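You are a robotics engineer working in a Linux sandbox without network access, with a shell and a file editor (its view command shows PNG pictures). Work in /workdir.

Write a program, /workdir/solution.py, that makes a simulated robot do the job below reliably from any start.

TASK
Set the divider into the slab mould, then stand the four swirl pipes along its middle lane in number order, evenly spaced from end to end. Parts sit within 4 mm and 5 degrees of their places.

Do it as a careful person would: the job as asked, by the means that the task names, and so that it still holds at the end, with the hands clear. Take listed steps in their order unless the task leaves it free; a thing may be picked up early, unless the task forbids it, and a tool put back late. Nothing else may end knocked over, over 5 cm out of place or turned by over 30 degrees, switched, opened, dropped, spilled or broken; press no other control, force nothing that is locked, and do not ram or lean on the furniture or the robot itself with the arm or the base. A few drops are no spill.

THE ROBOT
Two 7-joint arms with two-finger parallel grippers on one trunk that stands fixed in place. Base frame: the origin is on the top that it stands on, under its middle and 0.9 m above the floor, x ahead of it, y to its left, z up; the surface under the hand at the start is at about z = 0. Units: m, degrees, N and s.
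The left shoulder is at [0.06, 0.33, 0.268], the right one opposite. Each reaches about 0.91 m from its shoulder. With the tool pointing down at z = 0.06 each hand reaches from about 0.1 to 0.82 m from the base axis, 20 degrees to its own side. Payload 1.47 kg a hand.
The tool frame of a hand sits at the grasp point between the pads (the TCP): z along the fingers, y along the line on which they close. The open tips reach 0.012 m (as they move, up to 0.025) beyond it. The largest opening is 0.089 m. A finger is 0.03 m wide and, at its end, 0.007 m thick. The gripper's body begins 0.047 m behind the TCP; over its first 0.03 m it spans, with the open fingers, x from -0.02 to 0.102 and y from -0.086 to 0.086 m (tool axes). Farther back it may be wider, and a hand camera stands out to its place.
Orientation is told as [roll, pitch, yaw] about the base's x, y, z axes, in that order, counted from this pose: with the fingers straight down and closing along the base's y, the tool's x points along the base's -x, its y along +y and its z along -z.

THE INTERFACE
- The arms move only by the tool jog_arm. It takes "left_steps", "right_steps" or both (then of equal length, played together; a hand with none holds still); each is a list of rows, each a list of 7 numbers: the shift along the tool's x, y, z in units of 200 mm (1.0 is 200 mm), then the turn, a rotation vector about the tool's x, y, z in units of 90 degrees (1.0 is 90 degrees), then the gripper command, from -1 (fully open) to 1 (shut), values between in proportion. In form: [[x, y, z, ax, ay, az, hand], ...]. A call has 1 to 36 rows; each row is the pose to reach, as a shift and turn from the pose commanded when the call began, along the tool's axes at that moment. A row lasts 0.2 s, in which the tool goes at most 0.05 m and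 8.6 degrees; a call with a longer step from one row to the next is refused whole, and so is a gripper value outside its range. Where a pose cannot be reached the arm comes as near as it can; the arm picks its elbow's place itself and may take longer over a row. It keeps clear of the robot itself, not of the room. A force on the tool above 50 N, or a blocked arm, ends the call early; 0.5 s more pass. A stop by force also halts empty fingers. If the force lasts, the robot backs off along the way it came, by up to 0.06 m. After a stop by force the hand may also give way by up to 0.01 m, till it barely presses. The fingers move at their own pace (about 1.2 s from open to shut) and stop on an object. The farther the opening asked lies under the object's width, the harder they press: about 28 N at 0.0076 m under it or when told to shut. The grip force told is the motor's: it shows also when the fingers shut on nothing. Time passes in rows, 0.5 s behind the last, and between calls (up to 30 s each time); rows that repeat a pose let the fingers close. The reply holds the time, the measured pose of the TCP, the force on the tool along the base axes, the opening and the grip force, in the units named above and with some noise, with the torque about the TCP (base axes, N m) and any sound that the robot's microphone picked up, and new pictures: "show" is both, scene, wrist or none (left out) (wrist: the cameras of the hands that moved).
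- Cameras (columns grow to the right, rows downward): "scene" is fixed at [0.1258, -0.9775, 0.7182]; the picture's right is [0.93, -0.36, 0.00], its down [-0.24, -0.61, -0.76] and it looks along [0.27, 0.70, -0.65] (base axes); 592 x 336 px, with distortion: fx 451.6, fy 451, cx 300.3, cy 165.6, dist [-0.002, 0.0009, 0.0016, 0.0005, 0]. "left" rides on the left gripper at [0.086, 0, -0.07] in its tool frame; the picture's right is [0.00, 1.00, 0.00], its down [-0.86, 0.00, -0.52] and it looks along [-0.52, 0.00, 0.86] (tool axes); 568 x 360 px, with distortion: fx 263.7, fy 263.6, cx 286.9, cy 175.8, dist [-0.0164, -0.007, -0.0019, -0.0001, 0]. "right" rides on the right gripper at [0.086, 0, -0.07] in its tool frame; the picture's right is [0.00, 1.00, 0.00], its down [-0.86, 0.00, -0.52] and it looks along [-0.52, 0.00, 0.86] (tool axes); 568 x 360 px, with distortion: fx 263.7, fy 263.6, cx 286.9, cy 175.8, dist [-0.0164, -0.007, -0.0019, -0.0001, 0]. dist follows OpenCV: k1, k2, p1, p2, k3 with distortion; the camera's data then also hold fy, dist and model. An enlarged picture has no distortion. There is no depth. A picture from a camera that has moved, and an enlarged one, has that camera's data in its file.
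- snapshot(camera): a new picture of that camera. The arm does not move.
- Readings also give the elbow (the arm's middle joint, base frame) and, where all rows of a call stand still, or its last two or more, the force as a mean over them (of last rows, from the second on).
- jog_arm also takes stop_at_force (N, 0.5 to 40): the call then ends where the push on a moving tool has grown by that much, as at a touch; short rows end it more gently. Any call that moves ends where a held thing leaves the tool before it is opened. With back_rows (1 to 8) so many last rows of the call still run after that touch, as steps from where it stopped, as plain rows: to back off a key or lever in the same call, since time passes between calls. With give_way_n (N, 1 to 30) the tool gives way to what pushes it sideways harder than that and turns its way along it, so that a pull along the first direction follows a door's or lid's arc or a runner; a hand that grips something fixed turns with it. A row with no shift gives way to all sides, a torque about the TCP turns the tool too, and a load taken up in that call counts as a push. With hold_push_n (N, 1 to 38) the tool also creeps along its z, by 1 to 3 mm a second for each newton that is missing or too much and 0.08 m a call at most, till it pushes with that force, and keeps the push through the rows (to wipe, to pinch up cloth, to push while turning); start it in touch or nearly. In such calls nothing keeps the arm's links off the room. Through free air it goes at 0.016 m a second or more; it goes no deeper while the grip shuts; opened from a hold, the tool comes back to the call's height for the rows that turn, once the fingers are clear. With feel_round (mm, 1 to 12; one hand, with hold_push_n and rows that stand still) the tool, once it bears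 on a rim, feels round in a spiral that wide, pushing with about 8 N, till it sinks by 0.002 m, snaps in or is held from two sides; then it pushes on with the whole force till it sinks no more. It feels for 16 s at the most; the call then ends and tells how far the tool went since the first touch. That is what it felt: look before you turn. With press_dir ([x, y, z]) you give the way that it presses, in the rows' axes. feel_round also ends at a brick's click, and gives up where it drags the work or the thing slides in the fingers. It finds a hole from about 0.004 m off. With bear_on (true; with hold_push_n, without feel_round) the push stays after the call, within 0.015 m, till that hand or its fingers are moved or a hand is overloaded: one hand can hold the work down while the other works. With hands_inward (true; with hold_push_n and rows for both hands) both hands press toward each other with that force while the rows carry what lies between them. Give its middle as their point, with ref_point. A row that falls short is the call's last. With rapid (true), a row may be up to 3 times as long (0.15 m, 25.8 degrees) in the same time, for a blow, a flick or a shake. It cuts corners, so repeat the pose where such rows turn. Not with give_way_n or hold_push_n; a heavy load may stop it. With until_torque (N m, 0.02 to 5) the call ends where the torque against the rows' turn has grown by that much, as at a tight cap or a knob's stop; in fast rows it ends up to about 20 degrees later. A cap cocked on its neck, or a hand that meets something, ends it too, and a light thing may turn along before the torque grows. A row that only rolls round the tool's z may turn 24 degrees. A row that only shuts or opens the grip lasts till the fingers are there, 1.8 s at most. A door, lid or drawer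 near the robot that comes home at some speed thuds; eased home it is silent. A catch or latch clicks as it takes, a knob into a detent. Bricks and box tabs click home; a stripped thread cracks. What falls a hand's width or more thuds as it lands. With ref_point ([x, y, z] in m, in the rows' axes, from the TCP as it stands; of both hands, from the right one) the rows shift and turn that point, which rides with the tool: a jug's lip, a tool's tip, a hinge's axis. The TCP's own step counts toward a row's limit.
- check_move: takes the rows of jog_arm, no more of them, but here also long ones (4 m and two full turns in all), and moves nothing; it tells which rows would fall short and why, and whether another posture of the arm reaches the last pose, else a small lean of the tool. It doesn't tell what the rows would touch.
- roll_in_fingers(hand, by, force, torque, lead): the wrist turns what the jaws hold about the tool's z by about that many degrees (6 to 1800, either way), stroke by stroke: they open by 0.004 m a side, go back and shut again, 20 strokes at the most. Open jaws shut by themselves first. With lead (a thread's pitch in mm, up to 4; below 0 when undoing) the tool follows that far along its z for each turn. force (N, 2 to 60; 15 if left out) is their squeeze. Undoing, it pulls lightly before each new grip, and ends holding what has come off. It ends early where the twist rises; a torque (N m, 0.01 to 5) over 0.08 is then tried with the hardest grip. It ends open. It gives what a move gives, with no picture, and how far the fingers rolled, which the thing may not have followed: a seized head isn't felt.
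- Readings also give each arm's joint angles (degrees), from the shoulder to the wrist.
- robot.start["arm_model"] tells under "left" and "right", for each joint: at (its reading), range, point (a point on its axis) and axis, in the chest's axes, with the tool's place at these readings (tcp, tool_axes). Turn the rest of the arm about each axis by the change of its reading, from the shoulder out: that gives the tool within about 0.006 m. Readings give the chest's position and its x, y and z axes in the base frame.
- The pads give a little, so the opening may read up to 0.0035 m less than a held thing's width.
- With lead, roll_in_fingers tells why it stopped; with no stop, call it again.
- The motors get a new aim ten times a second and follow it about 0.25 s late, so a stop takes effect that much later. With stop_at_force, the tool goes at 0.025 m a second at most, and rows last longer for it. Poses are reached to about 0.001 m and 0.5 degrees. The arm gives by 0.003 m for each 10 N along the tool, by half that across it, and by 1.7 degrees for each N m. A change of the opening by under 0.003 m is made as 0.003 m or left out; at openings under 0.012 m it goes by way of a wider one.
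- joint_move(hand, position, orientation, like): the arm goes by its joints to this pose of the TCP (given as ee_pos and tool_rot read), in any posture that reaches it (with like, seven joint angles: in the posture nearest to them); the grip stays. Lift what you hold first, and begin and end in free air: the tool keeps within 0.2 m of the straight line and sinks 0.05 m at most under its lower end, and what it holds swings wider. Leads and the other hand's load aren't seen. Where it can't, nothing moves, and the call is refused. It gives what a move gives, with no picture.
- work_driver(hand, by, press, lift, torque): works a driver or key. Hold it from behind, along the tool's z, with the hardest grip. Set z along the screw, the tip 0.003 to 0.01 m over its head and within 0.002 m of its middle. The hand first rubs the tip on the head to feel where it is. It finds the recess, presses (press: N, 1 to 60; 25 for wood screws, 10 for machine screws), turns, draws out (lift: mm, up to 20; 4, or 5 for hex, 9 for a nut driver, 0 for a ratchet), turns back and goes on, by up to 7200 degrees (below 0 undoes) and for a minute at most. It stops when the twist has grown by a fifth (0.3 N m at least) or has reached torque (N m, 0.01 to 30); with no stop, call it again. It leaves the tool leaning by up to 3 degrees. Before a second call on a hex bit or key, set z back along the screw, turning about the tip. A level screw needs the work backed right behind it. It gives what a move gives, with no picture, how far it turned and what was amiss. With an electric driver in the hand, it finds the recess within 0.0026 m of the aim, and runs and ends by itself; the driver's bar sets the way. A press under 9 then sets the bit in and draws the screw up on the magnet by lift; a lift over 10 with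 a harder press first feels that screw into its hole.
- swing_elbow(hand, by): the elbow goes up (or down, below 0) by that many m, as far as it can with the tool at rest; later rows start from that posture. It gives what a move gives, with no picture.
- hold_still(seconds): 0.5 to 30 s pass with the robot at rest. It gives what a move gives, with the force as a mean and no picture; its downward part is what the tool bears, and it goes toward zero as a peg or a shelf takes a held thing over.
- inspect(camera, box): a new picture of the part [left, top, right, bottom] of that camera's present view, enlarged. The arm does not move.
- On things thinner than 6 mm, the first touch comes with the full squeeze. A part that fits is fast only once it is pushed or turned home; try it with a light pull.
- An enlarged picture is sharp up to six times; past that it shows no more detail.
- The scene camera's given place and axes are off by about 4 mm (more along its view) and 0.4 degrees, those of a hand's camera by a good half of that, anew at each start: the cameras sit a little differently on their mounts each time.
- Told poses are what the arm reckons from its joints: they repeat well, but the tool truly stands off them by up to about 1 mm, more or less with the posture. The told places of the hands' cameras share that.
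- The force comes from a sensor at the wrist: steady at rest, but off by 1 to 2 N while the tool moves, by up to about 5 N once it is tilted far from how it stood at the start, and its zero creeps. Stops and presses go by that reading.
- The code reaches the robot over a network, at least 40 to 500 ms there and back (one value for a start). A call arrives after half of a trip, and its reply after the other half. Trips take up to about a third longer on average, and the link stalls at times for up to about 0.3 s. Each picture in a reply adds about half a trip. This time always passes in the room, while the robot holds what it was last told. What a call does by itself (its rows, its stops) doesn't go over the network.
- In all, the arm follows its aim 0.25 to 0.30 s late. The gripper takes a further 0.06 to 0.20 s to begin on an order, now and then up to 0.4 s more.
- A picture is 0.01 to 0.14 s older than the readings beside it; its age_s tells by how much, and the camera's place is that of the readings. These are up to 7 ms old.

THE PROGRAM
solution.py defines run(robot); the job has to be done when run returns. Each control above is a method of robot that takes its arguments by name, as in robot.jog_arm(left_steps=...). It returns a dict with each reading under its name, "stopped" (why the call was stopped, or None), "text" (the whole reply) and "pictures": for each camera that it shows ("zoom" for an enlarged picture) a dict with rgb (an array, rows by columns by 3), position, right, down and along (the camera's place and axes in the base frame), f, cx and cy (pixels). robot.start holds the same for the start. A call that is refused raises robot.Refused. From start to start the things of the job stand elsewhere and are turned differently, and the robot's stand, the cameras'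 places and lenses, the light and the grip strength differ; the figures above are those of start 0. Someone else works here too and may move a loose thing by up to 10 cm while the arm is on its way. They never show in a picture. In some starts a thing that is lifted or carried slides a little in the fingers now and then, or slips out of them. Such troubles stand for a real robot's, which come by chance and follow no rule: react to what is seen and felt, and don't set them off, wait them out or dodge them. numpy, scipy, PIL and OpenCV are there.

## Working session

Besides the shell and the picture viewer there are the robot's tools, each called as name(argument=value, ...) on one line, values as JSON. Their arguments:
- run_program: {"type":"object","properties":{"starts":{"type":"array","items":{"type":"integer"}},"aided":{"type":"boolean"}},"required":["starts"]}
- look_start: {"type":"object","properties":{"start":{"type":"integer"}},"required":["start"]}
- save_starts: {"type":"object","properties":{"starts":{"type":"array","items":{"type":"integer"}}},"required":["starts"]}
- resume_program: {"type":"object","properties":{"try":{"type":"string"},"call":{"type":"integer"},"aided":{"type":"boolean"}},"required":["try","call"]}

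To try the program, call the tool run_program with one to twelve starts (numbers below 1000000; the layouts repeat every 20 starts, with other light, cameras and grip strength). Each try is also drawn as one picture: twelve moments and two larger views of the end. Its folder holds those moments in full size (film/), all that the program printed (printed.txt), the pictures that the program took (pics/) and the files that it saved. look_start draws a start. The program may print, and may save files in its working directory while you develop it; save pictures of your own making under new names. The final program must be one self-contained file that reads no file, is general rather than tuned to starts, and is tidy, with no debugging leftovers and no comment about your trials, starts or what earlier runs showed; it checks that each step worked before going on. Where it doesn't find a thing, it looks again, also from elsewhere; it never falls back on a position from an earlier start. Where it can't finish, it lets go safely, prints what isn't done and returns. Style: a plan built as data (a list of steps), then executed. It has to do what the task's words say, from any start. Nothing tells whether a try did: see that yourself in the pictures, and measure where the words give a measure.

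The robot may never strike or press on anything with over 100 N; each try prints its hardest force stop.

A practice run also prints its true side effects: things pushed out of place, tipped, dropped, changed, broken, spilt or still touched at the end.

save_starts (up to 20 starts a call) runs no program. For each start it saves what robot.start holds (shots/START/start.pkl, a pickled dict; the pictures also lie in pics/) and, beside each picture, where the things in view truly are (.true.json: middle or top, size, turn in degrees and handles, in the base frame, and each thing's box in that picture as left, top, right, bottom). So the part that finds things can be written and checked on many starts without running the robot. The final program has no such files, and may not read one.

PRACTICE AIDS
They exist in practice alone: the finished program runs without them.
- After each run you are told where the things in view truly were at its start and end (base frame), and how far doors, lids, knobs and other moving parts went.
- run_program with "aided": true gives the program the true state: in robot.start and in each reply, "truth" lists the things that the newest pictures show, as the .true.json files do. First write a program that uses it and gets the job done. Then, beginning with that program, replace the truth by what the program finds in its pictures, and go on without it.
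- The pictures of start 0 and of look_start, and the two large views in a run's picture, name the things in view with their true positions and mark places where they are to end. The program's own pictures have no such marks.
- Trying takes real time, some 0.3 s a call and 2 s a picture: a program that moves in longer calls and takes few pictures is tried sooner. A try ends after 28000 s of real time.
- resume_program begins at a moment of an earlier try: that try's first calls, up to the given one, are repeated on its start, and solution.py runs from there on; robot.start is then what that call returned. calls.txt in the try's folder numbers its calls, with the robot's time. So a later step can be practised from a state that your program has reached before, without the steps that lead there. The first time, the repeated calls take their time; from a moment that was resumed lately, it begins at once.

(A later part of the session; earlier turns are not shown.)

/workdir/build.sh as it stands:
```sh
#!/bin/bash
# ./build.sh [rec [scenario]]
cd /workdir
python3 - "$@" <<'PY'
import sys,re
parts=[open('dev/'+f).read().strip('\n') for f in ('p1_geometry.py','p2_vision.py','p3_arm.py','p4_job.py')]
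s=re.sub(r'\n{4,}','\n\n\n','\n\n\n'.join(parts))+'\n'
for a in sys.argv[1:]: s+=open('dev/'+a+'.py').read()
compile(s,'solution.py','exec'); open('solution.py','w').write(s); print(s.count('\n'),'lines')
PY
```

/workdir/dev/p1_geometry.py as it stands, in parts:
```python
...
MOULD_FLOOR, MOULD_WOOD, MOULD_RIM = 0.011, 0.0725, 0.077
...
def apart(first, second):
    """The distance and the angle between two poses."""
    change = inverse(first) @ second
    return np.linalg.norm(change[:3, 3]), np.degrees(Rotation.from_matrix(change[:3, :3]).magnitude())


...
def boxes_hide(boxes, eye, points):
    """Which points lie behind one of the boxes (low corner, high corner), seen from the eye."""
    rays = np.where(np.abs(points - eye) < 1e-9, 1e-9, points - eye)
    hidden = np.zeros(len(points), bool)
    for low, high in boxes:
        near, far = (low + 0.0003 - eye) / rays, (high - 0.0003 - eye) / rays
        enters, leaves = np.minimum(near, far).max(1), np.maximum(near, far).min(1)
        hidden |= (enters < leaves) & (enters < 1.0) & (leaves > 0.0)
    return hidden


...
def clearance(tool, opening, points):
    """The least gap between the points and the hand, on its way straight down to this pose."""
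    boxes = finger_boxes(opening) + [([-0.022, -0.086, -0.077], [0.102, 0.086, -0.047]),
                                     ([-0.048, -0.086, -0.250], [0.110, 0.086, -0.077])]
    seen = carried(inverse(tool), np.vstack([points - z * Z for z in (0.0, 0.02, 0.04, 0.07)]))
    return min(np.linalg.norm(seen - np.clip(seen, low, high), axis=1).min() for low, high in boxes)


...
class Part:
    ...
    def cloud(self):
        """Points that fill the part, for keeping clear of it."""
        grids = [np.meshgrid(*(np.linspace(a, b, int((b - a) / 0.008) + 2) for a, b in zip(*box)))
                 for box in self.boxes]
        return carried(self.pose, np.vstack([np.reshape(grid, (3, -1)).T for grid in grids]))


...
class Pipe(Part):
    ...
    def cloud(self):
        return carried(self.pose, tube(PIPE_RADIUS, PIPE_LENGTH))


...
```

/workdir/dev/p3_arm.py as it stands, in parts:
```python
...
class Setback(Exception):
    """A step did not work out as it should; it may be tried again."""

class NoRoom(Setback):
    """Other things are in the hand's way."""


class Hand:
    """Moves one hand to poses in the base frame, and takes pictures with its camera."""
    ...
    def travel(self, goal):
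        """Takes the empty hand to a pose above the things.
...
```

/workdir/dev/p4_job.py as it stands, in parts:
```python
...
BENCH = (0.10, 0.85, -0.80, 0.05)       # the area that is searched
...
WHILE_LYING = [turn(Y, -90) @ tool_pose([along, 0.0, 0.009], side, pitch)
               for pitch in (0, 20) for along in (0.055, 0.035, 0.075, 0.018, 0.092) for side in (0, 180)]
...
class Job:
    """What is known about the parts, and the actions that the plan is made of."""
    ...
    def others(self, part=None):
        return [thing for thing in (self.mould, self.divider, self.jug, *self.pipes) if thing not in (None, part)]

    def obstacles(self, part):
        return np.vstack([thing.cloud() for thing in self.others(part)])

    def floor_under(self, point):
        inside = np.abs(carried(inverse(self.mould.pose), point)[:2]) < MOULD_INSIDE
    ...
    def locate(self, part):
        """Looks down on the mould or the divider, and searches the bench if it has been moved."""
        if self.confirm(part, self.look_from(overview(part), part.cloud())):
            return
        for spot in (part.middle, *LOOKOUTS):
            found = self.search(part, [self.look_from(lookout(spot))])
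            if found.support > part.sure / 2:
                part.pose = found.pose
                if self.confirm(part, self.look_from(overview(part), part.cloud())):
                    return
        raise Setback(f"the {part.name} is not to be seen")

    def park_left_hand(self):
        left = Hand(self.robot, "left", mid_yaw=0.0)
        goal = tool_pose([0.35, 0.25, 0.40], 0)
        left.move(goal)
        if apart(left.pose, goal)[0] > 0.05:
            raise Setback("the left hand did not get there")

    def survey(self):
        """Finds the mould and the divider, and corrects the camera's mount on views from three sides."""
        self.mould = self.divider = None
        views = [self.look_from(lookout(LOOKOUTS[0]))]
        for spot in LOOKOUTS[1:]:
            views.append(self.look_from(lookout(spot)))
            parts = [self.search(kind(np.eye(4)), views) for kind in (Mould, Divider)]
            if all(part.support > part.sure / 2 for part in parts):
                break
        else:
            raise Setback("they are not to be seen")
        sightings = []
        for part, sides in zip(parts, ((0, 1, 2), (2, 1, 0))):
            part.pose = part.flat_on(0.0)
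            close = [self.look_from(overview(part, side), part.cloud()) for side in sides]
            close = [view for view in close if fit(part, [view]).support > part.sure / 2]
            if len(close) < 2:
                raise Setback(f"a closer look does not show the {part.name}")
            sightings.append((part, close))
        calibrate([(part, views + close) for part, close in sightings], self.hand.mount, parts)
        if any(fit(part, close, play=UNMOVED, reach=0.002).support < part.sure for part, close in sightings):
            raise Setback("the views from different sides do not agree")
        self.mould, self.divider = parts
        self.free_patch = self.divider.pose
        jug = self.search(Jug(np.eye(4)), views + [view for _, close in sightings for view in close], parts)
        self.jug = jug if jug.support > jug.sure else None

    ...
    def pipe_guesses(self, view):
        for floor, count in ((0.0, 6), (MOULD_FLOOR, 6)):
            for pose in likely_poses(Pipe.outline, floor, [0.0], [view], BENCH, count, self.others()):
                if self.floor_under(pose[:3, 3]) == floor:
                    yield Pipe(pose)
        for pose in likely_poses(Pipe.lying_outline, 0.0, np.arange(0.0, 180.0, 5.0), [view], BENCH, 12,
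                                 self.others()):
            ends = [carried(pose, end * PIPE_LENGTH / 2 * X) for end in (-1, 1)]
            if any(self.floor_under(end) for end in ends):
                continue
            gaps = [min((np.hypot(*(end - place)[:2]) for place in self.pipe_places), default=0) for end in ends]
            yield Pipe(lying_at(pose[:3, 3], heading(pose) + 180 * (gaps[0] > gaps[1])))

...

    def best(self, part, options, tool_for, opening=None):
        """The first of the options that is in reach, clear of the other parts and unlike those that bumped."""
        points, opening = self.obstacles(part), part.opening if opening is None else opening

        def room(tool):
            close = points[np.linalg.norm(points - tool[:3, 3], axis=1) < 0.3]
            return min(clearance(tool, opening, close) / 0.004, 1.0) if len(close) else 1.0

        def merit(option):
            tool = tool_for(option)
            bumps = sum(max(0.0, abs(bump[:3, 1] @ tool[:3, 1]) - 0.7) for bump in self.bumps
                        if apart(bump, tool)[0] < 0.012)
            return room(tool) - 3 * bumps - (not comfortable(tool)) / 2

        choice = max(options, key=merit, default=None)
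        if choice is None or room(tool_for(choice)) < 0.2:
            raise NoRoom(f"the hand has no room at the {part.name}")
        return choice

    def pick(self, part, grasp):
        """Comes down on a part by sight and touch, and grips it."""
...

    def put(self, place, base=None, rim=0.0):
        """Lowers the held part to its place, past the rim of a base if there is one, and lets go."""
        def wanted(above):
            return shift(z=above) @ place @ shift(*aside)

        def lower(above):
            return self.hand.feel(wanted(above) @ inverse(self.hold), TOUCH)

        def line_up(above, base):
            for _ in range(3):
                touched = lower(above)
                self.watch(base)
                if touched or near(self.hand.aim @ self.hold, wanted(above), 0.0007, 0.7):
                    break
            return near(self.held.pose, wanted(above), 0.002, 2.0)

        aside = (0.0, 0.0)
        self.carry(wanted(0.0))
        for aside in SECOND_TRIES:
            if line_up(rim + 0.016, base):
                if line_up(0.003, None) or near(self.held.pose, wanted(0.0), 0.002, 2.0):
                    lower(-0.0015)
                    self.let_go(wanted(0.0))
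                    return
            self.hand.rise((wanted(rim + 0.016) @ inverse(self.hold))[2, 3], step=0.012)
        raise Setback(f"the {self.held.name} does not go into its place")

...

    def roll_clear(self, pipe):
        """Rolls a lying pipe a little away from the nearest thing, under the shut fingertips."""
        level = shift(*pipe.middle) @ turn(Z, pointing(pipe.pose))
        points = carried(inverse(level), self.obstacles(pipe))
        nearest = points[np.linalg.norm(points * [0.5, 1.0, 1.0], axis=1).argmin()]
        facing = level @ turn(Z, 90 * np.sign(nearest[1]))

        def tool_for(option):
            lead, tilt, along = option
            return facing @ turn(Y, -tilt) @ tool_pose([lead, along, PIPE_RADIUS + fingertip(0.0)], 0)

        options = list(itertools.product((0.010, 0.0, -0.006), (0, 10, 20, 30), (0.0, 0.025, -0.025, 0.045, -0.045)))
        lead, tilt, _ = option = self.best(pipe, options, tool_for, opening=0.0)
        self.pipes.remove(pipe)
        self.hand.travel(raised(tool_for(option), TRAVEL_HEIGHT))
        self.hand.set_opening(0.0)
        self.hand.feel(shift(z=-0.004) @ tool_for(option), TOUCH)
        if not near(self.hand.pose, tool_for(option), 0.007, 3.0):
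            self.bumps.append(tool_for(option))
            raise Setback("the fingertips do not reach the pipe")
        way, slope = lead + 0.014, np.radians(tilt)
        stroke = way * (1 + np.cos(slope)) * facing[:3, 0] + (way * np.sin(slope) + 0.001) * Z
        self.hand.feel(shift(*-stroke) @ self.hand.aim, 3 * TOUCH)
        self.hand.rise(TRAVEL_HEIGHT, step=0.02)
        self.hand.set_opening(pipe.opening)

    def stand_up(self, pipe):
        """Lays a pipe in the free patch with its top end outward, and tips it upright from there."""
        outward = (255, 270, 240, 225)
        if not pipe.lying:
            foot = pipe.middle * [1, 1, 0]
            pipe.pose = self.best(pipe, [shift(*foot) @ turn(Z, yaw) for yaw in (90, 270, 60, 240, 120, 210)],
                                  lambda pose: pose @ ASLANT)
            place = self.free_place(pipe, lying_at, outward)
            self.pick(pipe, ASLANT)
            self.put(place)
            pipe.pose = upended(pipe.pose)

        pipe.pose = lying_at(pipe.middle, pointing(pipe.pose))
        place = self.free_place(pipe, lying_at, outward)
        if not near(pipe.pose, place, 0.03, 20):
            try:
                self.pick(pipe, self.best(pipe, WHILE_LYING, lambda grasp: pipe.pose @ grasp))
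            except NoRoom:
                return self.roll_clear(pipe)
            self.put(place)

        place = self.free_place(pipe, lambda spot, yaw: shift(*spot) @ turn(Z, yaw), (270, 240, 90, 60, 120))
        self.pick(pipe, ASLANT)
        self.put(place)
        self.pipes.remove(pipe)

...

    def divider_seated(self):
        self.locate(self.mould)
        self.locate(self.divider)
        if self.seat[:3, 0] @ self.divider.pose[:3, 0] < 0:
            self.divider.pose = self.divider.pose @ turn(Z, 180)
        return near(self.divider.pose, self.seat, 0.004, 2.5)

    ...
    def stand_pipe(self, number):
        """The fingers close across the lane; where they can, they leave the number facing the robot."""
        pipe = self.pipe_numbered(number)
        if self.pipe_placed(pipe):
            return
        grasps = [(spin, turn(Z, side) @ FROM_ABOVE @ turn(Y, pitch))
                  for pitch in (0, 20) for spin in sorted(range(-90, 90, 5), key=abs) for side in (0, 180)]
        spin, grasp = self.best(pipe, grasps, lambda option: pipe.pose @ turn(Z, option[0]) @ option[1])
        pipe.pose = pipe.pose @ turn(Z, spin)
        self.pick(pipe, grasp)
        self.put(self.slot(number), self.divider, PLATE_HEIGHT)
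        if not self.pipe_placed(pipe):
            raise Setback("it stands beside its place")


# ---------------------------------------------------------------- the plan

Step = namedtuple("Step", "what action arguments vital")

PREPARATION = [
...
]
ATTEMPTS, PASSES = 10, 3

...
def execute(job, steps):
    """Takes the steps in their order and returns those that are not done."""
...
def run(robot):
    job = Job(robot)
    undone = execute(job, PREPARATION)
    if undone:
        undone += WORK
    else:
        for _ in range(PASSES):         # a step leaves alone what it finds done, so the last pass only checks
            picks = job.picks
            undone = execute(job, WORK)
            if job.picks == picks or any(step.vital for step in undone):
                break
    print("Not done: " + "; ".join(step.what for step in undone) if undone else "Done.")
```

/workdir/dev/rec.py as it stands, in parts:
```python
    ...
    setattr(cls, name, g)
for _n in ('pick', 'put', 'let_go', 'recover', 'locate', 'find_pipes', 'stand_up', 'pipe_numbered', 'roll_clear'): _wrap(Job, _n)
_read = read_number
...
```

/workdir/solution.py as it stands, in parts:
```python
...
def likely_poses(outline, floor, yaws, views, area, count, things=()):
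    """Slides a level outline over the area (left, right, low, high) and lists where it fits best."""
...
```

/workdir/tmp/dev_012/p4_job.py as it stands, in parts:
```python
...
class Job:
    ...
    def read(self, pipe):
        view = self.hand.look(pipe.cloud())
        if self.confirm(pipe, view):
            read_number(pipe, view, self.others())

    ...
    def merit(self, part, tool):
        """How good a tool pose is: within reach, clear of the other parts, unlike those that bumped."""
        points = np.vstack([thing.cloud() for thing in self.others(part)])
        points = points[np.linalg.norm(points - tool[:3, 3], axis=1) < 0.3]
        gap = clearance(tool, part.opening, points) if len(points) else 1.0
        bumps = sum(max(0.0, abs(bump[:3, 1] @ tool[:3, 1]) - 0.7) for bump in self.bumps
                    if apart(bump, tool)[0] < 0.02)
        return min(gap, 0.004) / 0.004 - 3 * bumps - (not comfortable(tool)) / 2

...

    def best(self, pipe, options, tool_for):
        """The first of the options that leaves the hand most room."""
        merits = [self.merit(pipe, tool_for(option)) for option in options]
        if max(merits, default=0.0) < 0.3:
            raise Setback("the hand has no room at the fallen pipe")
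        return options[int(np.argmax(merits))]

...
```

```bash
cd /workdir && python3 - <<'E'
import re
def sub(path,a,b):
    s=open(path).read(); assert s.count(a)==1,(path,a,s.count(a)); open(path,'w').write(s.replace(a,b))
J='dev/p4_job.py'
s=open(J).read()
i=s.index('    def roll_clear'); j=s.index('    def stand_up')
open(J,'w').write(s[:i]+s[j:])
sub(J,'''            try:
                self.pick(pipe, self.best(pipe, WHILE_LYING, lambda grasp: pipe.pose @ grasp))
            except NoRoom:
                return self.roll_clear(pipe)
''','''            self.pick(pipe, self.best(pipe, WHILE_LYING, lambda grasp: pipe.pose @ grasp))
''')
sub(J,'''    def obstacles(self, part):
        return np.vstack([thing.cloud() for thing in self.others(part)])

''','')
sub(J,'tool_for, opening=None):','tool_for):')
sub(J,'points, opening = self.obstacles(part), part.opening if opening is None else opening','points = np.vstack([thing.cloud() for thing in self.others(part)])')
sub(J,'clearance(tool, opening, close)','clearance(tool, part.opening, close)')
sub(J,'raise NoRoom(','raise Setback(')
sub('dev/p3_arm.py','''class NoRoom(Setback):
    """Other things are in the hand's way."""


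''','')
sub('dev/p1_geometry.py','''        near, far = (low + 0.0003 - eye) / rays, (high - 0.0003 - eye) / rays
        enters, leaves = np.minimum(near, far).max(1), np.maximum(near, far).min(1)
''','''        crossings = np.array([low + 0.0003 - eye, high - 0.0003 - eye])[:, None] / rays
        enters, leaves = crossings.min(0).max(1), crossings.max(0).min(1)
''')
# park_left_hand belongs with the steps
park=s[s.index('    def park_left_hand'):s.index('    def survey')]
sub(J,park,'')
sub(J,'''    def divider_seated(self):''',park+'''    def divider_seated(self):''')
sub(J,'''            raise Setback("it stands beside its place")
''','''            raise Setback("it stands beside its place")

    def withdraw(self):
        self.hand.travel(self.hand.home)
        if apart(self.hand.pose, self.hand.home)[0] > 0.05:
            raise Setback("the hand did not get there")
''')
sub(J,'''ATTEMPTS, PASSES = 10, 3''','''FINISH = [
    Step("take the hand clear", Job.withdraw, (), False),
]
ATTEMPTS, PASSES = 8, 3''')
sub(J,'''    print("Not done''','''    undone += execute(job, FINISH)
    print("Not done''')
sub(J,'''        for floor, count in ((0.0, 6), (MOULD_FLOOR, 6)):
            for pose in likely_poses(Pipe.outline, floor, [0.0], [view], BENCH, count, self.others()):''','''        """Where pipes may stand, then where they may lie; a fallen pipe's foot is the end nearer its old place."""
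        for floor in (0.0, MOULD_FLOOR):
            for pose in likely_poses(Pipe.outline, floor, [0.0], [view], BENCH, 6, self.others()):''')
sub(J,'''            if all(part.support > part.sure / 2 for part in parts):''','''            if all(part.support > part.sure / 2 for part in parts):''')
sub(J,'''    def put(self, place, base=None, rim=0.0):''','''    def put(self, place, base=None, rim=0.0):''')
sub('dev/rec.py',", 'roll_clear')",")")
E
./build.sh; awk 'length>118{print FILENAME": "FNR": "length}' solution.py; python3 -m pyflakes solution.py 2>&1 | head; python3 - <<'E'
import ast,re
s=open('/workdir/solution.py').read(); t=ast.parse(s)
names=set()
for n in ast.walk(t):
    if isinstance(n,(ast.FunctionDef,ast.ClassDef)): names.add(n.name)
    if isinstance(n,ast.Name) and isinstance(n.ctx,ast.Store): names.add(n.id)
    if isinstance(n,ast.Attribute) and isinstance(n.ctx,ast.Store): names.add(n.attr)
print([n for n in names if len(re.findall(r'\b%s\b'%n,s))<2])
E
sed -n '/the steps/,$p' solution.py | tail -130
```

```text
1170 lines
python3.13: No module named pyflakes
['run']
    # ------------------------------------------------------------ the steps

    @property
    def seat(self):
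        return self.mould.pose @ shift(z=MOULD_FLOOR)

    def slot(self, number):
        """A pipe's place: the middle of its equal share of the lane, number 1 on the left.

        The divider has some play in the mould; the place is reckoned halfway between the two.
        """
        return blend(self.seat, self.divider.pose, 0.5) @ shift(x=LANE[0] * (1 - (2 * number - 1) / len(NUMBERS)))

    def park_left_hand(self):
        left = Hand(self.robot, "left", mid_yaw=0.0)
        goal = tool_pose([0.35, 0.25, 0.40], 0)
        left.move(goal)
        if apart(left.pose, goal)[0] > 0.05:
            raise Setback("the left hand did not get there")

    def divider_seated(self):
        self.locate(self.mould)
        self.locate(self.divider)
        if self.seat[:3, 0] @ self.divider.pose[:3, 0] < 0:
            self.divider.pose = self.divider.pose @ turn(Z, 180)
        return near(self.divider.pose, self.seat, 0.004, 2.5)

    def set_divider(self):
        if self.divider_seated():
            return
        if any(self.floor_under(pipe.middle) for pipe in self.pipes):
            raise Setback("it seems out of place, but pipes stand in it")
        self.pick(self.divider, OVER_BOTH_WALLS)
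        self.put(self.seat, self.mould, MOULD_RIM - MOULD_FLOOR)
        if not self.divider_seated():
            raise Setback("it does not sit on the mould's floor")

    def pipe_placed(self, pipe):
        if not self.divider_seated():
            raise Setback("the divider is not in the mould")
        if not self.floor_under(pipe.middle):
            return False
        if not self.confirm(pipe):
            self.pipes.remove(pipe)
            raise Setback("it is not seen standing in the lane")
        return np.linalg.norm(pipe.middle - pipe.at(self.slot(pipe.number)).middle) < 0.0025 and lean(pipe.pose) < 3

    def stand_pipe(self, number):
        """The fingers close across the lane; where they can, they leave the number facing the robot."""
        pipe = self.pipe_numbered(number)
        if self.pipe_placed(pipe):
            return
        grasps = [(spin, turn(Z, side) @ FROM_ABOVE @ turn(Y, pitch))
                  for pitch in (0, 20) for spin in sorted(range(-90, 90, 5), key=abs) for side in (0, 180)]
        spin, grasp = self.best(pipe, grasps, lambda option: pipe.pose @ turn(Z, option[0]) @ option[1])
        pipe.pose = pipe.pose @ turn(Z, spin)
        self.pick(pipe, grasp)
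        self.put(self.slot(number), self.divider, PLATE_HEIGHT)
        if not self.pipe_placed(pipe):
            raise Setback("it stands beside its place")

    def withdraw(self):
        self.hand.travel(self.hand.home)
        if apart(self.hand.pose, self.hand.home)[0] > 0.05:
            raise Setback("the hand did not get there")


# ---------------------------------------------------------------- the plan

Step = namedtuple("Step", "what action arguments vital")

PREPARATION = [
    Step("move the left hand aside", Job.park_left_hand, (), True),
    Step("find the mould and the divider", Job.survey, (), True),
]
WORK = [
    Step("set the divider into the mould", Job.set_divider, (), True),
    *[Step(f"stand pipe {number} in the middle lane", Job.stand_pipe, (number,), False) for number in NUMBERS],
]
FINISH = [
    Step("take the hand clear", Job.withdraw, (), False),
]
ATTEMPTS, PASSES = 8, 3


def attempt(job, step):
    for _ in range(ATTEMPTS):
        try:
            step.action(job, *step.arguments)
            return True
        except (Setback, job.robot.Refused) as reason:
            print(f"{step.what}: {reason}")
            job.recover()
    return False


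def execute(job, steps):
    """Takes the steps in their order and returns those that are not done."""
    undone = []
    for index, step in enumerate(steps):
        if not attempt(job, step):
            undone.append(step)
            if step.vital:
                return undone + steps[index + 1:]
    return undone


def run(robot):
    job = Job(robot)
    undone = execute(job, PREPARATION)
    if undone:
        undone += WORK
    else:
        for _ in range(PASSES):         # a step leaves alone what it finds done, so the last pass only checks
            picks = job.picks
            undone = execute(job, WORK)
            if job.picks == picks or any(step.vital for step in undone):
                break
    undone += execute(job, FINISH)
    print("Not done: " + "; ".join(step.what for step in undone) if undone else "Done.")
```

run_program(starts=[200,201,202,203,204,205,206,207,208,209,210,211])

```text
start 200: the program ran to its end; ended at 322 s after 218 calls; force stops 0; side effects: none; picture: runs/021_start200/film.png
truly, at the start (base frame, m): mould divider middle [0.472, -0.565, 0.05], turned -90.0 degrees; swirl pipe middle [0.415, -0.376, 0.055], turned -95.0 degrees; swirl pipe middle [0.48, -0.392, 0.055], turned -102.0 degrees; swirl pipe middle [0.589, -0.328, 0.055], turned -61.0 degrees; swirl pipe middle [0.675, -0.355, 0.055], turned 36.0 degrees; silicone spatula middle [0.383, 0.092, 0.108], turned 130.0 degrees; slab mould middle [0.265, -0.45, 0.039], turned -90.0 degrees; mixing bowl middle [0.355, 0.146, 0.076], turned -41.0 degrees; spray head middle [0.215, -0.165, 0.149], slid to -0.0 (shut 0.0, open 0.007); lye jug middle [0.41, -0.228, 0.068], turned 110.0 degrees; bamboo swirl stick middle [0.26, -0.665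, 0.004], turned -2.0 degrees; white work mat middle [0.474, 0.155, 0.001], turned -90.0 degrees; fragrance jar middle [0.622, 0.19, 0.046], turned -78.0 degrees; mould lid middle [0.678, -0.585, 0.016], turned -90.0 degrees; alcohol spray middle [0.215, -0.165, 0.067], turned -90.0 degrees; jar lid middle [0.65, -0.235, 0.007], turned -90.0 degrees
truly, at the end (base frame, m): mould divider middle [0.265, -0.451, 0.061], turned -90.0 degrees; swirl pipe middle [0.265, -0.359, 0.066], turned -91.0 degrees; swirl pipe middle [0.266, -0.42, 0.066], turned -91.0 degrees; swirl pipe middle [0.265, -0.481, 0.066], turned -91.0 degrees; swirl pipe middle [0.265, -0.543, 0.066], turned -90.0 degrees; silicone spatula middle [0.383, 0.092, 0.108], turned 130.0 degrees; mixing bowl middle [0.355, 0.146, 0.076], turned -41.0 degrees; slab mould middle [0.265, -0.45, 0.039], turned -90.0 degrees; lye jug middle [0.41, -0.228, 0.068], turned 110.0 degrees; bamboo swirl stick middle [0.26, -0.665, 0.004], turned -2.0 degrees; white work mat middle [0.474, 0.155, 0.001], turned -90.0 degrees; spray head middle [0.215, -0.165, 0.149], slid to -0.0 (shut 0.0, open 0.007); gold-taped pouring jug middle [0.23, 0.486, 0.058], turned -12.0 degrees
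truly, parts that move: spray head slides from 0 (shut) to 7 (open) mm: -0 at the start, -0 to -0 on the way, -0 at the end; dial turns from 0 (shut) to 355 (open) degrees: 0 at the start, 0 to 0 on the way, 0 at the end
Done.

start 201: the program ran to its end; ended at 286 s after 216 calls; force stops 0; side effects: none; picture: runs/021_start201/film.png
truly, at the start (base frame, m): mould divider middle [0.522, -0.565, 0.05], turned -90.0 degrees; swirl pipe middle [0.471, -0.38, 0.055], turned -96.0 degrees; swirl pipe middle [0.534, -0.389, 0.055], turned -100.0 degrees; swirl pipe middle [0.597, -0.302, 0.055], turned -87.0 degrees; swirl pipe middle [0.666, -0.304, 0.055], turned 74.0 degrees; spray head middle [0.265, -0.165, 0.149], slid to -0.0 (shut 0.0, open 0.007); silicone spatula middle [0.433, 0.092, 0.108], turned 130.0 degrees; alcohol spray middle [0.265, -0.165, 0.067], turned -90.0 degrees; lye jug middle [0.46, -0.228, 0.068], turned 110.0 degrees; slab mould middle [0.315, -0.45, 0.039], turned -90.0 degrees; mixing bowl middle [0.405, 0.146, 0.076], turned -41.0 degrees; bamboo swirl stick middle [0.31, -0.665, 0.004], turned -2.0 degrees; white work mat middle [0.525, 0.155, 0.001], turned -91.0 degrees
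truly, at the end (base frame, m): mould divider middle [0.316, -0.45, 0.061], turned -90.0 degrees; swirl pipe middle [0.317, -0.357, 0.066], turned -90.0 degrees; swirl pipe middle [0.317, -0.418, 0.066], turned -90.0 degrees; swirl pipe middle [0.316, -0.481, 0.066], turned -90.0 degrees; swirl pipe middle [0.316, -0.541, 0.066], turned -91.0 degrees; silicone spatula middle [0.433, 0.092, 0.108], turned 130.0 degrees; slab mould middle [0.315, -0.45, 0.039], turned -90.0 degrees; mixing bowl middle [0.405, 0.146, 0.076], turned -41.0 degrees; bamboo swirl stick middle [0.31, -0.665, 0.004], turned -2.0 degrees; spray head middle [0.265, -0.165, 0.149], slid to -0.0 (shut 0.0, open 0.007); lye jug middle [0.46, -0.228, 0.068], turned 110.0 degrees; white work mat middle [0.525, 0.155, 0.001], turned -91.0 degrees
truly, parts that move: spray head slides from 0 (shut) to 7 (open) mm: -0 at the start, -0 to -0 on the way, -0 at the end; dial turns from 0 (shut) to 355 (open) degrees: 0 at the start, 0 to 0 on the way, 0 at the end
Done.

start 202: the program ran to its end; ended at 389 s after 250 calls; force stops 0; side effects: none; picture: runs/021_start202/film.png
truly, at the start (base frame, m): mould divider middle [0.472, -0.565, 0.05], turned -90.0 degrees; swirl pipe middle [0.419, -0.369, 0.055], turned -111.0 degrees; swirl pipe middle [0.487, -0.362, 0.055], turned -93.0 degrees; swirl pipe middle [0.55, -0.246, 0.055], turned -114.0 degrees; swirl pipe middle [0.619, -0.388, 0.055], turned -81.0 degrees; silicone spatula middle [0.383, 0.092, 0.108], turned 130.0 degrees; lye jug middle [0.41, -0.228, 0.068], turned 110.0 degrees; slab mould middle [0.265, -0.45, 0.039], turned -90.0 degrees; spray head middle [0.215, -0.165, 0.149], slid to -0.0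 (shut 0.0, open 0.007); mixing bowl middle [0.355, 0.146, 0.076], turned -41.0 degrees; alcohol spray middle [0.215, -0.165, 0.067], turned -90.0 degrees; bamboo swirl stick middle [0.26, -0.665, 0.004], turned -2.0 degrees; white work mat middle [0.474, 0.155, 0.001], turned -90.0 degrees; jar lid middle [0.65, -0.235, 0.007], turned -90.0 degrees; fragrance jar middle [0.622, 0.19, 0.046], turned -78.0 degrees; dial middle [0.735, -0.245, 0.048], turned to 0.0 degrees (shut 0.0, open 355.0)
truly, at the end (base frame, m): mould divider middle [0.266, -0.451, 0.061], turned -90.0 degrees; swirl pipe middle [0.265, -0.358, 0.066], turned -91.0 degrees; swirl pipe middle [0.265, -0.419, 0.066], turned -92.0 degrees; swirl pipe middle [0.267, -0.481, 0.066], turned -90.0 degrees; swirl pipe middle [0.266, -0.543, 0.066], turned -91.0 degrees; silicone spatula middle [0.383, 0.092, 0.108], turned 130.0 degrees; slab mould middle [0.265, -0.45, 0.039], turned -90.0 degrees; mixing bowl middle [0.355, 0.146, 0.076], turned -41.0 degrees; bamboo swirl stick middle [0.26, -0.665, 0.004], turned -2.0 degrees; white work mat middle [0.474, 0.155, 0.001], turned -90.0 degrees; lye jug middle [0.41, -0.228, 0.068], turned 110.0 degrees; spray head middle [0.215, -0.165, 0.149], slid to -0.0 (shut 0.0, open 0.007)
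truly, parts that move: spray head slides from 0 (shut) to 7 (open) mm: -0 at the start, -0 to -0 on the way, -0 at the end; dial turns from 0 (shut) to 355 (open) degrees: 0 at the start, 0 to 0 on the way, 0 at the end
stand pipe 3 in the middle lane: it slipped out of the fingers
Done.

start 203: the program ran to its end; ended at 314 s after 217 calls; force stops 0; side effects: none; picture: runs/021_start203/film.png
truly, at the start (base frame, m): mould divider middle [0.472, -0.615, 0.05], turned -90.0 degrees; swirl pipe middle [0.415, -0.422, 0.055], turned -69.0 degrees; swirl pipe middle [0.51, -0.443, 0.055], turned -89.0 degrees; swirl pipe middle [0.553, -0.362, 0.055], turned -165.0 degrees; swirl pipe middle [0.576, -0.287, 0.055], turned -20.0 degrees; silicone spatula middle [0.383, 0.042, 0.108], turned 130.0 degrees; mixing bowl middle [0.355, 0.096, 0.076], turned -41.0 degrees; white work mat middle [0.474, 0.105, 0.001], turned -90.0 degrees; fragrance jar middle [0.622, 0.14, 0.046], turned -78.0 degrees; slab mould middle [0.265, -0.5, 0.039], turned -90.0 degrees; lye jug middle [0.41, -0.278, 0.068], turned 110.0 degrees; spray head middle [0.215, -0.215, 0.149], slid to -0.0 (shut 0.0, open 0.007); alcohol spray middle [0.215, -0.215, 0.067], turned -90.0 degrees; bamboo swirl stick middle [0.26, -0.715, 0.004], turned -2.0 degrees; jar lid middle [0.65, -0.285, 0.007], turned -90.0 degrees
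truly, at the end (base frame, m): mould divider middle [0.265, -0.5, 0.061], turned -90.0 degrees; swirl pipe middle [0.266, -0.408, 0.066], turned -91.0 degrees; swirl pipe middle [0.266, -0.469, 0.066], turned -91.0 degrees; swirl pipe middle [0.265, -0.531, 0.066], turned -90.0 degrees; swirl pipe middle [0.266, -0.592, 0.066], turned -91.0 degrees; slab mould middle [0.265, -0.5, 0.039], turned -90.0 degrees; silicone spatula middle [0.383, 0.042, 0.108], turned 130.0 degrees; mixing bowl middle [0.355, 0.096, 0.076], turned -41.0 degrees; lye jug middle [0.41, -0.278, 0.068], turned 110.0 degrees; spray head middle [0.215, -0.215, 0.149], slid to -0.0 (shut 0.0, open 0.007); bamboo swirl stick middle [0.26, -0.715, 0.004], turned -2.0 degrees; white work mat middle [0.474, 0.105, 0.001], turned -90.0 degrees; alcohol spray middle [0.215, -0.215, 0.067], turned -90.0 degrees
truly, parts that move: spray head slides from 0 (shut) to 7 (open) mm: -0 at the start, -0 to -0 on the way, -0 at the end; dial turns from 0 (shut) to 355 (open) degrees: 0 at the start, 0 to 0 on the way, 0 at the end
Done.

start 204: the program ran to its end; ended at 1165 s after 786 calls; force stops 0; side effects: none; picture: runs/021_start204/film.png
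truly, at the start (base frame, m): mould divider middle [0.472, -0.565, 0.05], turned -90.0 degrees; swirl pipe middle [0.41, -0.397, 0.055], turned -74.0 degrees; swirl pipe middle [0.505, -0.382, 0.055], turned -102.0 degrees; swirl pipe middle [0.561, -0.293, 0.055], turned 72.0 degrees; swirl pipe middle [0.692, -0.396, 0.055], turned 138.0 degrees; silicone spatula middle [0.383, 0.092, 0.108], turned 130.0 degrees; lye jug middle [0.41, -0.228, 0.068], turned 110.0 degrees; spray head middle [0.215, -0.165, 0.149], slid to -0.0 (shut 0.0, open 0.007); slab mould middle [0.265, -0.45, 0.039], turned -90.0 degrees; alcohol spray middle [0.215, -0.165, 0.067], turned -90.0 degrees; mixing bowl middle [0.355, 0.146, 0.076], turned -41.0 degrees; jar lid middle [0.65, -0.235, 0.007], turned -90.0 degrees; white work mat middle [0.475, 0.155, 0.001], turned -91.0 degrees; bamboo swirl stick middle [0.26, -0.665, 0.004], turned -2.0 degrees; dial middle [0.735, -0.245, 0.048], turned to 0.0 degrees (shut 0.0, open 355.0); fragrance jar middle [0.622, 0.19, 0.046], turned -78.0 degrees
truly, at the end (base frame, m): mould divider middle [0.265, -0.449, 0.061], turned -90.0 degrees; swirl pipe middle [0.265, -0.357, 0.066], turned -91.0 degrees; swirl pipe middle [0.266, -0.419, 0.066], turned -91.0 degrees; swirl pipe middle [0.265, -0.48, 0.066], turned -90.0 degrees; swirl pipe middle [0.495, -0.674, 0.021], turned -169.0 degrees; silicone spatula middle [0.383, 0.092, 0.108], turned 130.0 degrees; mixing bowl middle [0.355, 0.146, 0.076], turned -41.0 degrees; slab mould middle [0.265, -0.45, 0.039], turned -90.0 degrees; lye jug middle [0.41, -0.228, 0.068], turned 110.0 degrees; bamboo swirl stick middle [0.26, -0.665, 0.004], turned -2.0 degrees; white work mat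 middle [0.475, 0.155, 0.001], turned -91.0 degrees; spray head middle [0.215, -0.165, 0.149], slid to -0.0 (shut 0.0, open 0.007)
truly, parts that move: spray head slides from 0 (shut) to 7 (open) mm: -0 at the start, -0 to -0 on the way, -0 at the end; dial turns from 0 (shut) to 355 (open) degrees: 0 at the start, 0 to 0 on the way, 0 at the end
stand pipe 1 in the middle lane: it slipped out of the fingers
stand pipe 4 in the middle lane: it slipped out of the fingers
stand pipe 4 in the middle lane: it slipped out of the fingers
stand pipe 4 in the middle lane: it is not to be found
stand pipe 4 in the middle lane: it is not to be found
stand pipe 4 in the middle lane: it is not to be found
stand pipe 4 in the middle lane: it is not to be found
stand pipe 4 in the middle lane: it is not to be found
stand pipe 4 in the middle lane: it is not to be found
stand pipe 4 in the middle lane: it is not to be found
stand pipe 4 in the middle lane: it is not to be found
stand pipe 4 in the middle lane: it is not to be found
stand pipe 4 in the middle lane: it is not to be found
stand pipe 4 in the middle lane: it is not to be found
stand pipe 4 in the middle lane: it is not to be found
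stand pipe 4 in the middle lane: it is not to be found
stand pipe 4 in the middle lane: it is not to be found
Not done: stand pipe 4 in the middle lane

start 205: the program ran to its end; ended at 307 s after 224 calls; force stops 0; side effects: none; picture: runs/021_start205/film.png
truly, at the start (base frame, m): mould divider middle [0.472, -0.565, 0.05], turned -90.0 degrees; swirl pipe middle [0.414, -0.391, 0.055], turned -83.0 degrees; swirl pipe middle [0.538, -0.384, 0.055], turned -89.0 degrees; swirl pipe middle [0.558, -0.294, 0.055], turned 83.0 degrees; swirl pipe middle [0.709, -0.376, 0.055], turned 3.0 degrees; spray head middle [0.215, -0.165, 0.149], slid to -0.0 (shut 0.0, open 0.007); silicone spatula middle [0.383, 0.092, 0.108], turned 130.0 degrees; slab mould middle [0.265, -0.45, 0.039], turned -90.0 degrees; alcohol spray middle [0.215, -0.165, 0.067], turned -90.0 degrees; mixing bowl middle [0.355, 0.146, 0.076], turned -41.0 degrees; lye jug middle [0.41, -0.228, 0.068], turned 110.0 degrees; white work mat middle [0.475, 0.155, 0.001], turned -91.0 degrees; bamboo swirl stick middle [0.26, -0.665, 0.004], turned -2.0 degrees
truly, at the end (base frame, m): mould divider middle [0.266, -0.451, 0.061], turned -90.0 degrees; swirl pipe middle [0.265, -0.357, 0.066], turned -91.0 degrees; swirl pipe middle [0.266, -0.421, 0.066], turned -90.0 degrees; swirl pipe middle [0.265, -0.48, 0.066], turned -92.0 degrees; swirl pipe middle [0.266, -0.543, 0.066], turned -90.0 degrees; silicone spatula middle [0.383, 0.092, 0.108], turned 130.0 degrees; slab mould middle [0.265, -0.45, 0.039], turned -90.0 degrees; spray head middle [0.215, -0.165, 0.149], slid to -0.0 (shut 0.0, open 0.007); mixing bowl middle [0.355, 0.146, 0.076], turned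 -41.0 degrees; lye jug middle [0.41, -0.228, 0.068], turned 110.0 degrees; alcohol spray middle [0.215, -0.165, 0.067], turned -90.0 degrees; white work mat middle [0.475, 0.155, 0.001], turned -91.0 degrees; cup of gold colourant middle [0.362, 0.473, 0.029], turned -90.0 degrees; bamboo swirl stick middle [0.26, -0.665, 0.004], turned -2.0 degrees
truly, parts that move: spray head slides from 0 (shut) to 7 (open) mm: -0 at the start, -0 to -0 on the way, -0 at the end; dial turns from 0 (shut) to 355 (open) degrees: 0 at the start, 0 to 0 on the way, 0 at the end
Done.

start 206: the program ran to its end; ended at 307 s after 214 calls; force stops 0; side effects: none; picture: runs/021_start206/film.png
truly, at the start (base frame, m): mould divider middle [0.522, -0.565, 0.05], turned -90.0 degrees; swirl pipe middle [0.468, -0.382, 0.055], turned -105.0 degrees; swirl pipe middle [0.537, -0.362, 0.055], turned -93.0 degrees; swirl pipe middle [0.612, -0.298, 0.055], turned -97.0 degrees; swirl pipe middle [0.704, -0.38, 0.055], turned 129.0 degrees; lye jug middle [0.46, -0.228, 0.068], turned 110.0 degrees; silicone spatula middle [0.433, 0.092, 0.108], turned 130.0 degrees; alcohol spray middle [0.265, -0.165, 0.067], turned -90.0 degrees; slab mould middle [0.315, -0.45, 0.039], turned -90.0 degrees; mixing bowl middle [0.405, 0.146, 0.076], turned -41.0 degrees; white work mat middle [0.525, 0.155, 0.001], turned -91.0 degrees; bamboo swirl stick middle [0.31, -0.665, 0.004], turned -2.0 degrees; jar lid middle [0.7, -0.235, 0.007], turned -90.0 degrees; fragrance jar middle [0.672, 0.19, 0.046], turned -78.0 degrees; dial middle [0.785, -0.245, 0.048], turned to 0.0 degrees (shut 0.0, open 355.0); mould lid middle [0.728, -0.585, 0.016], turned -90.0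 degrees
truly, at the end (base frame, m): mould divider middle [0.316, -0.45, 0.061], turned -90.0 degrees; swirl pipe middle [0.316, -0.357, 0.066], turned -90.0 degrees; swirl pipe middle [0.316, -0.42, 0.066], turned -90.0 degrees; swirl pipe middle [0.315, -0.48, 0.066], turned -90.0 degrees; swirl pipe middle [0.316, -0.542, 0.066], turned -90.0 degrees; silicone spatula middle [0.433, 0.092, 0.108], turned 130.0 degrees; slab mould middle [0.315, -0.45, 0.039], turned -90.0 degrees; mixing bowl middle [0.405, 0.146, 0.076], turned -41.0 degrees; lye jug middle [0.46, -0.228, 0.068], turned 110.0 degrees; bamboo swirl stick middle [0.31, -0.665, 0.004], turned -2.0 degrees; spray head middle [0.265, -0.165, 0.149], slid to -0.0 (shut 0.0, open 0.007); white work mat middle [0.525, 0.155, 0.001], turned -91.0 degrees
truly, parts that move: dial turns from 0 (shut) to 355 (open) degrees: 0 at the start, 0 to 0 on the way, 0 at the end; spray head slides from 0 (shut) to 7 (open) mm: -0 at the start, -0 to -0 on the way, -0 at the end
Done.

start 207: the program ran to its end; ended at 330 s after 243 calls; force stops 0; side effects: none; picture: runs/021_start207/film.png
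truly, at the start (base frame, m): mould divider middle [0.472, -0.565, 0.05], turned -90.0 degrees; swirl pipe middle [0.424, -0.382, 0.055], turned -92.0 degrees; swirl pipe middle [0.498, -0.4, 0.055], turned -84.0 degrees; swirl pipe middle [0.559, -0.242, 0.055], turned -61.0 degrees; swirl pipe middle [0.711, -0.373, 0.055], turned -153.0 degrees; silicone spatula middle [0.383, 0.092, 0.108], turned 130.0 degrees; spray head middle [0.215, -0.165, 0.149], slid to -0.0 (shut 0.0, open 0.007); lye jug middle [0.41, -0.228, 0.068], turned 110.0 degrees; alcohol spray middle [0.215, -0.165, 0.067], turned -90.0 degrees; mixing bowl middle [0.355, 0.146, 0.076], turned -41.0 degrees; slab mould middle [0.265, -0.45, 0.039], turned -90.0 degrees; white work mat middle [0.474, 0.155, 0.001], turned -90.0 degrees; bamboo swirl stick middle [0.26, -0.665, 0.004], turned -2.0 degrees; jar lid middle [0.65, -0.235, 0.007], turned -90.0 degrees; fragrance jar middle [0.622, 0.19, 0.046], turned -78.0 degrees
truly, at the end (base frame, m): mould divider middle [0.265, -0.451, 0.061], turned -90.0 degrees; swirl pipe middle [0.265, -0.358, 0.066], turned -91.0 degrees; swirl pipe middle [0.265, -0.421, 0.066], turned -91.0 degrees; swirl pipe middle [0.266, -0.481, 0.066], turned -92.0 degrees; swirl pipe middle [0.266, -0.542, 0.066], turned -90.0 degrees; silicone spatula middle [0.383, 0.092, 0.108], turned 130.0 degrees; mixing bowl middle [0.355, 0.146, 0.076], turned -41.0 degrees; slab mould middle [0.265, -0.45, 0.039], turned -90.0 degrees; bamboo swirl stick middle [0.26, -0.665, 0.004], turned -2.0 degrees; white work mat middle [0.474, 0.155, 0.001], turned -90.0 degrees; lye jug middle [0.41, -0.228, 0.068], turned 110.0 degrees; gold-taped pouring jug middle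 [0.23, 0.486, 0.058], turned -12.0 degrees; spray head middle [0.215, -0.165, 0.149], slid to -0.0 (shut 0.0, open 0.007)
truly, parts that move: spray head slides from 0 (shut) to 7 (open) mm: -0 at the start, -0 to -0 on the way, -0 at the end; dial turns from 0 (shut) to 355 (open) degrees: 0 at the start, 0 to 0 on the way, 0 at the end
find the mould and the divider: the views from different sides do not agree
Done.

start 208: the program ran to its end; ended at 348 s after 221 calls; force stops 0; side effects: none; picture: runs/021_start208/film.png
truly, at the start (base frame, m): mould divider middle [0.472, -0.565, 0.05], turned -90.0 degrees; swirl pipe middle [0.42, -0.355, 0.055], turned -97.0 degrees; swirl pipe middle [0.487, -0.398, 0.055], turned -87.0 degrees; swirl pipe middle [0.548, -0.294, 0.055], turned -55.0 degrees; swirl pipe middle [0.663, -0.361, 0.055], turned 25.0 degrees; spray head middle [0.215, -0.165, 0.149], slid to -0.0 (shut 0.0, open 0.007); silicone spatula middle [0.383, 0.092, 0.108], turned 130.0 degrees; slab mould middle [0.265, -0.45, 0.039], turned -90.0 degrees; lye jug middle [0.41, -0.228, 0.068], turned 110.0 degrees; alcohol spray middle [0.215, -0.165, 0.067], turned -90.0 degrees; mixing bowl middle [0.355, 0.146, 0.076], turned -41.0 degrees; bamboo swirl stick middle [0.26, -0.665, 0.004], turned -2.0 degrees; mould lid middle [0.678, -0.585, 0.016], turned -90.0 degrees; white work mat middle [0.474, 0.155, 0.001], turned -90.0 degrees; jar lid middle [0.65, -0.235, 0.007], turned -90.0 degrees; fragrance jar middle [0.622, 0.19, 0.046], turned -78.0 degrees
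truly, at the end (base frame, m): mould divider middle [0.266, -0.449, 0.061], turned -90.0 degrees; swirl pipe middle [0.266, -0.357, 0.066], turned -90.0 degrees; swirl pipe middle [0.266, -0.419, 0.066], turned -91.0 degrees; swirl pipe middle [0.265, -0.48, 0.066], turned -91.0 degrees; swirl pipe middle [0.266, -0.542, 0.066], turned -90.0 degrees; silicone spatula middle [0.383, 0.092, 0.108], turned 130.0 degrees; mixing bowl middle [0.355, 0.146, 0.076], turned -41.0 degrees; slab mould middle [0.265, -0.45, 0.039], turned -90.0 degrees; lye jug middle [0.41, -0.228, 0.068], turned 110.0 degrees; white work mat middle [0.474, 0.155, 0.001], turned -90.0 degrees; spray head middle [0.215, -0.165, 0.149], slid to -0.0 (shut 0.0, open 0.007); bamboo swirl stick middle [0.26, -0.665, 0.004], turned -2.0 degrees
truly, parts that move: spray head slides from 0 (shut) to 7 (open) mm: -0 at the start, -0 to -0 on the way, -0 at the end; dial turns from 0 (shut) to 355 (open) degrees: 0 at the start, 0 to 0 on the way, 0 at the end
Done.

start 209: the program ran to its end; ended at 860 s after 768 calls; force stops 0; side effects: pipe on the floor; picture: runs/021_start209/film.png
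truly, at the start (base frame, m): mould divider middle [0.472, -0.565, 0.05], turned -90.0 degrees; swirl pipe middle [0.419, -0.349, 0.055], turned -96.0 degrees; swirl pipe middle [0.486, -0.394, 0.055], turned -93.0 degrees; swirl pipe middle [0.555, -0.336, 0.055], turned -67.0 degrees; swirl pipe middle [0.653, -0.362, 0.055], turned 52.0 degrees; silicone spatula middle [0.383, 0.092, 0.108], turned 130.0 degrees; lye jug middle [0.41, -0.228, 0.068], turned 110.0 degrees; mixing bowl middle [0.355, 0.146, 0.076], turned -41.0 degrees; slab mould middle [0.265, -0.45, 0.039], turned -90.0 degrees; spray head middle [0.215, -0.165, 0.149], slid to -0.0 (shut 0.0, open 0.007); white work mat middle [0.474, 0.155, 0.001], turned -90.0 degrees; alcohol spray middle [0.215, -0.165, 0.067], turned -90.0 degrees; fragrance jar middle [0.622, 0.19, 0.046], turned -78.0 degrees; jar lid middle [0.65, -0.235, 0.007], turned -90.0 degrees; dial middle [0.735, -0.245, 0.048], turned to 0.0 degrees (shut 0.0, open 355.0); bamboo swirl stick middle [0.26, -0.665, 0.004], turned -2.0 degrees
truly, at the end (base frame, m): mould divider middle [0.265, -0.451, 0.061], turned -90.0 degrees; swirl pipe middle [0.265, -0.358, 0.066], turned -91.0 degrees; swirl pipe middle [0.265, -0.42, 0.066], turned -90.0 degrees; swirl pipe middle [0.266, -0.481, 0.066], turned -92.0 degrees; swirl pipe middle [0.064, -0.242, -0.879], turned -92.0 degrees; silicone spatula middle [0.383, 0.092, 0.108], turned 130.0 degrees; mixing bowl middle [0.355, 0.146, 0.076], turned -41.0 degrees; lye jug middle [0.41, -0.228, 0.068], turned 110.0 degrees; slab mould middle [0.265, -0.45, 0.039], turned -90.0 degrees; spray head middle [0.215, -0.165, 0.149], slid to -0.0 (shut 0.0, open 0.007); white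 work mat middle [0.474, 0.155, 0.001], turned -90.0 degrees; alcohol spray middle [0.215, -0.165, 0.067], turned -90.0 degrees
truly, parts that move: spray head slides from 0 (shut) to 7 (open) mm: -0 at the start, -0 to -0 on the way, -0 at the end; dial turns from 0 (shut) to 355 (open) degrees: 0 at the start, 0 to 0 on the way, 0 at the end
stand pipe 4 in the middle lane: it slipped out of the fingers
stand pipe 4 in the middle lane: it is not to be found
stand pipe 4 in the middle lane: it is not to be found
stand pipe 4 in the middle lane: it is not to be found
stand pipe 4 in the middle lane: it is not to be found
stand pipe 4 in the middle lane: it is not to be found
stand pipe 4 in the middle lane: it is not to be found
stand pipe 4 in the middle lane: it is not to be found
stand pipe 4 in the middle lane: it is not to be found
stand pipe 4 in the middle lane: it is not to be found
stand pipe 4 in the middle lane: it is not to be found
stand pipe 4 in the middle lane: it is not to be found
stand pipe 4 in the middle lane: it is not to be found
stand pipe 4 in the middle lane: it is not to be found
stand pipe 4 in the middle lane: it is not to be found
stand pipe 4 in the middle lane: it is not to be found
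Not done: stand pipe 4 in the middle lane

start 210: the program ran to its end; ended at 277 s after 206 calls; force stops 0; side effects: none; picture: runs/021_start210/film.png
truly, at the start (base frame, m): mould divider middle [0.472, -0.565, 0.05], turned -90.0 degrees; swirl pipe middle [0.426, -0.375, 0.055], turned -92.0 degrees; swirl pipe middle [0.487, -0.362, 0.055], turned -93.0 degrees; swirl pipe middle [0.562, -0.304, 0.055], turned -103.0 degrees; swirl pipe middle [0.58, -0.214, 0.055], turned -140.0 degrees; silicone spatula middle [0.383, 0.092, 0.108], turned 130.0 degrees; slab mould middle [0.265, -0.45, 0.039], turned -90.0 degrees; spray head middle [0.215, -0.165, 0.149], slid to -0.0 (shut 0.0, open 0.007); mixing bowl middle [0.355, 0.146, 0.076], turned -41.0 degrees; lye jug middle [0.41, -0.228, 0.068], turned 110.0 degrees; bamboo swirl stick middle [0.26, -0.665, 0.004], turned -2.0 degrees; white work mat middle [0.475, 0.155, 0.001], turned -91.0 degrees; fragrance jar middle [0.622, 0.19, 0.046], turned -78.0 degrees; alcohol spray middle [0.215, -0.165, 0.067], turned -90.0 degrees
truly, at the end (base frame, m): mould divider middle [0.265, -0.45, 0.061], turned -90.0 degrees; swirl pipe middle [0.265, -0.359, 0.066], turned -90.0 degrees; swirl pipe middle [0.265, -0.419, 0.066], turned -90.0 degrees; swirl pipe middle [0.265, -0.481, 0.066], turned -90.0 degrees; swirl pipe middle [0.265, -0.543, 0.066], turned -90.0 degrees; silicone spatula middle [0.383, 0.092, 0.108], turned 130.0 degrees; slab mould middle [0.265, -0.45, 0.039], turned -90.0 degrees; mixing bowl middle [0.355, 0.146, 0.076], turned -41.0 degrees; lye jug middle [0.41, -0.228, 0.068], turned 110.0 degrees; bamboo swirl stick middle [0.26, -0.665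, 0.004], turned -2.0 degrees; spray head middle [0.215, -0.165, 0.149], slid to -0.0 (shut 0.0, open 0.007); white work mat middle [0.475, 0.155, 0.001], turned -91.0 degrees
truly, parts that move: spray head slides from 0 (shut) to 7 (open) mm: -0 at the start, -0 to -0 on the way, -0 at the end; dial turns from 0 (shut) to 355 (open) degrees: 0 at the start, 0 to 0 on the way, 0 at the end
Done.

start 211: the program ran to its end; ended at 342 s after 227 calls; force stops 0; side effects: none; picture: runs/021_start211/film.png
truly, at the start (base frame, m): mould divider middle [0.522, -0.615, 0.05], turned -90.0 degrees; swirl pipe middle [0.348, -0.298, 0.055], turned -73.0 degrees; swirl pipe middle [0.463, -0.439, 0.055], turned -92.0 degrees; swirl pipe middle [0.625, -0.432, 0.055], turned -80.0 degrees; swirl pipe middle [0.615, -0.258, 0.055], turned 133.0 degrees; silicone spatula middle [0.433, 0.042, 0.108], turned 130.0 degrees; mixing bowl middle [0.405, 0.096, 0.076], turned -41.0 degrees; slab mould middle [0.315, -0.5, 0.039], turned -90.0 degrees; spray head middle [0.265, -0.215, 0.149], slid to -0.0 (shut 0.0, open 0.007); white work mat middle [0.524, 0.105, 0.001], turned -90.0 degrees; lye jug middle [0.46, -0.278, 0.068], turned 110.0 degrees; fragrance jar middle [0.672, 0.14, 0.046], turned -78.0 degrees; alcohol spray middle [0.265, -0.215, 0.067], turned -90.0 degrees; bamboo swirl stick middle [0.31, -0.715, 0.004], turned -2.0 degrees; jar lid middle [0.7, -0.285, 0.007], turned -90.0 degrees
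truly, at the end (base frame, m): mould divider middle [0.315, -0.501, 0.061], turned -90.0 degrees; swirl pipe middle [0.317, -0.409, 0.066], turned -90.0 degrees; swirl pipe middle [0.316, -0.47, 0.066], turned -91.0 degrees; swirl pipe middle [0.315, -0.531, 0.066], turned -91.0 degrees; swirl pipe middle [0.316, -0.592, 0.066], turned -91.0 degrees; slab mould middle [0.315, -0.5, 0.039], turned -90.0 degrees; silicone spatula middle [0.433, 0.042, 0.108], turned 130.0 degrees; mixing bowl middle [0.405, 0.096, 0.076], turned -41.0 degrees; spray head middle [0.265, -0.215, 0.149], slid to -0.0 (shut 0.0, open 0.007); lye jug middle [0.46, -0.278, 0.068], turned 110.0 degrees; gold-taped pouring jug middle [0.28, 0.436, 0.058], turned -12.0 degrees; bamboo swirl stick middle [0.31, -0.715, 0.004], turned -2.0 degrees; alcohol spray middle [0.265, -0.215, 0.067], turned -90.0 degrees
truly, parts that move: spray head slides from 0 (shut) to 7 (open) mm: -0 at the start, -0 to -0 on the way, -0 at the end; dial turns from 0 (shut) to 355 (open) degrees: 0 at the start, 0 to 0 on the way, 0 at the end
Done.
```

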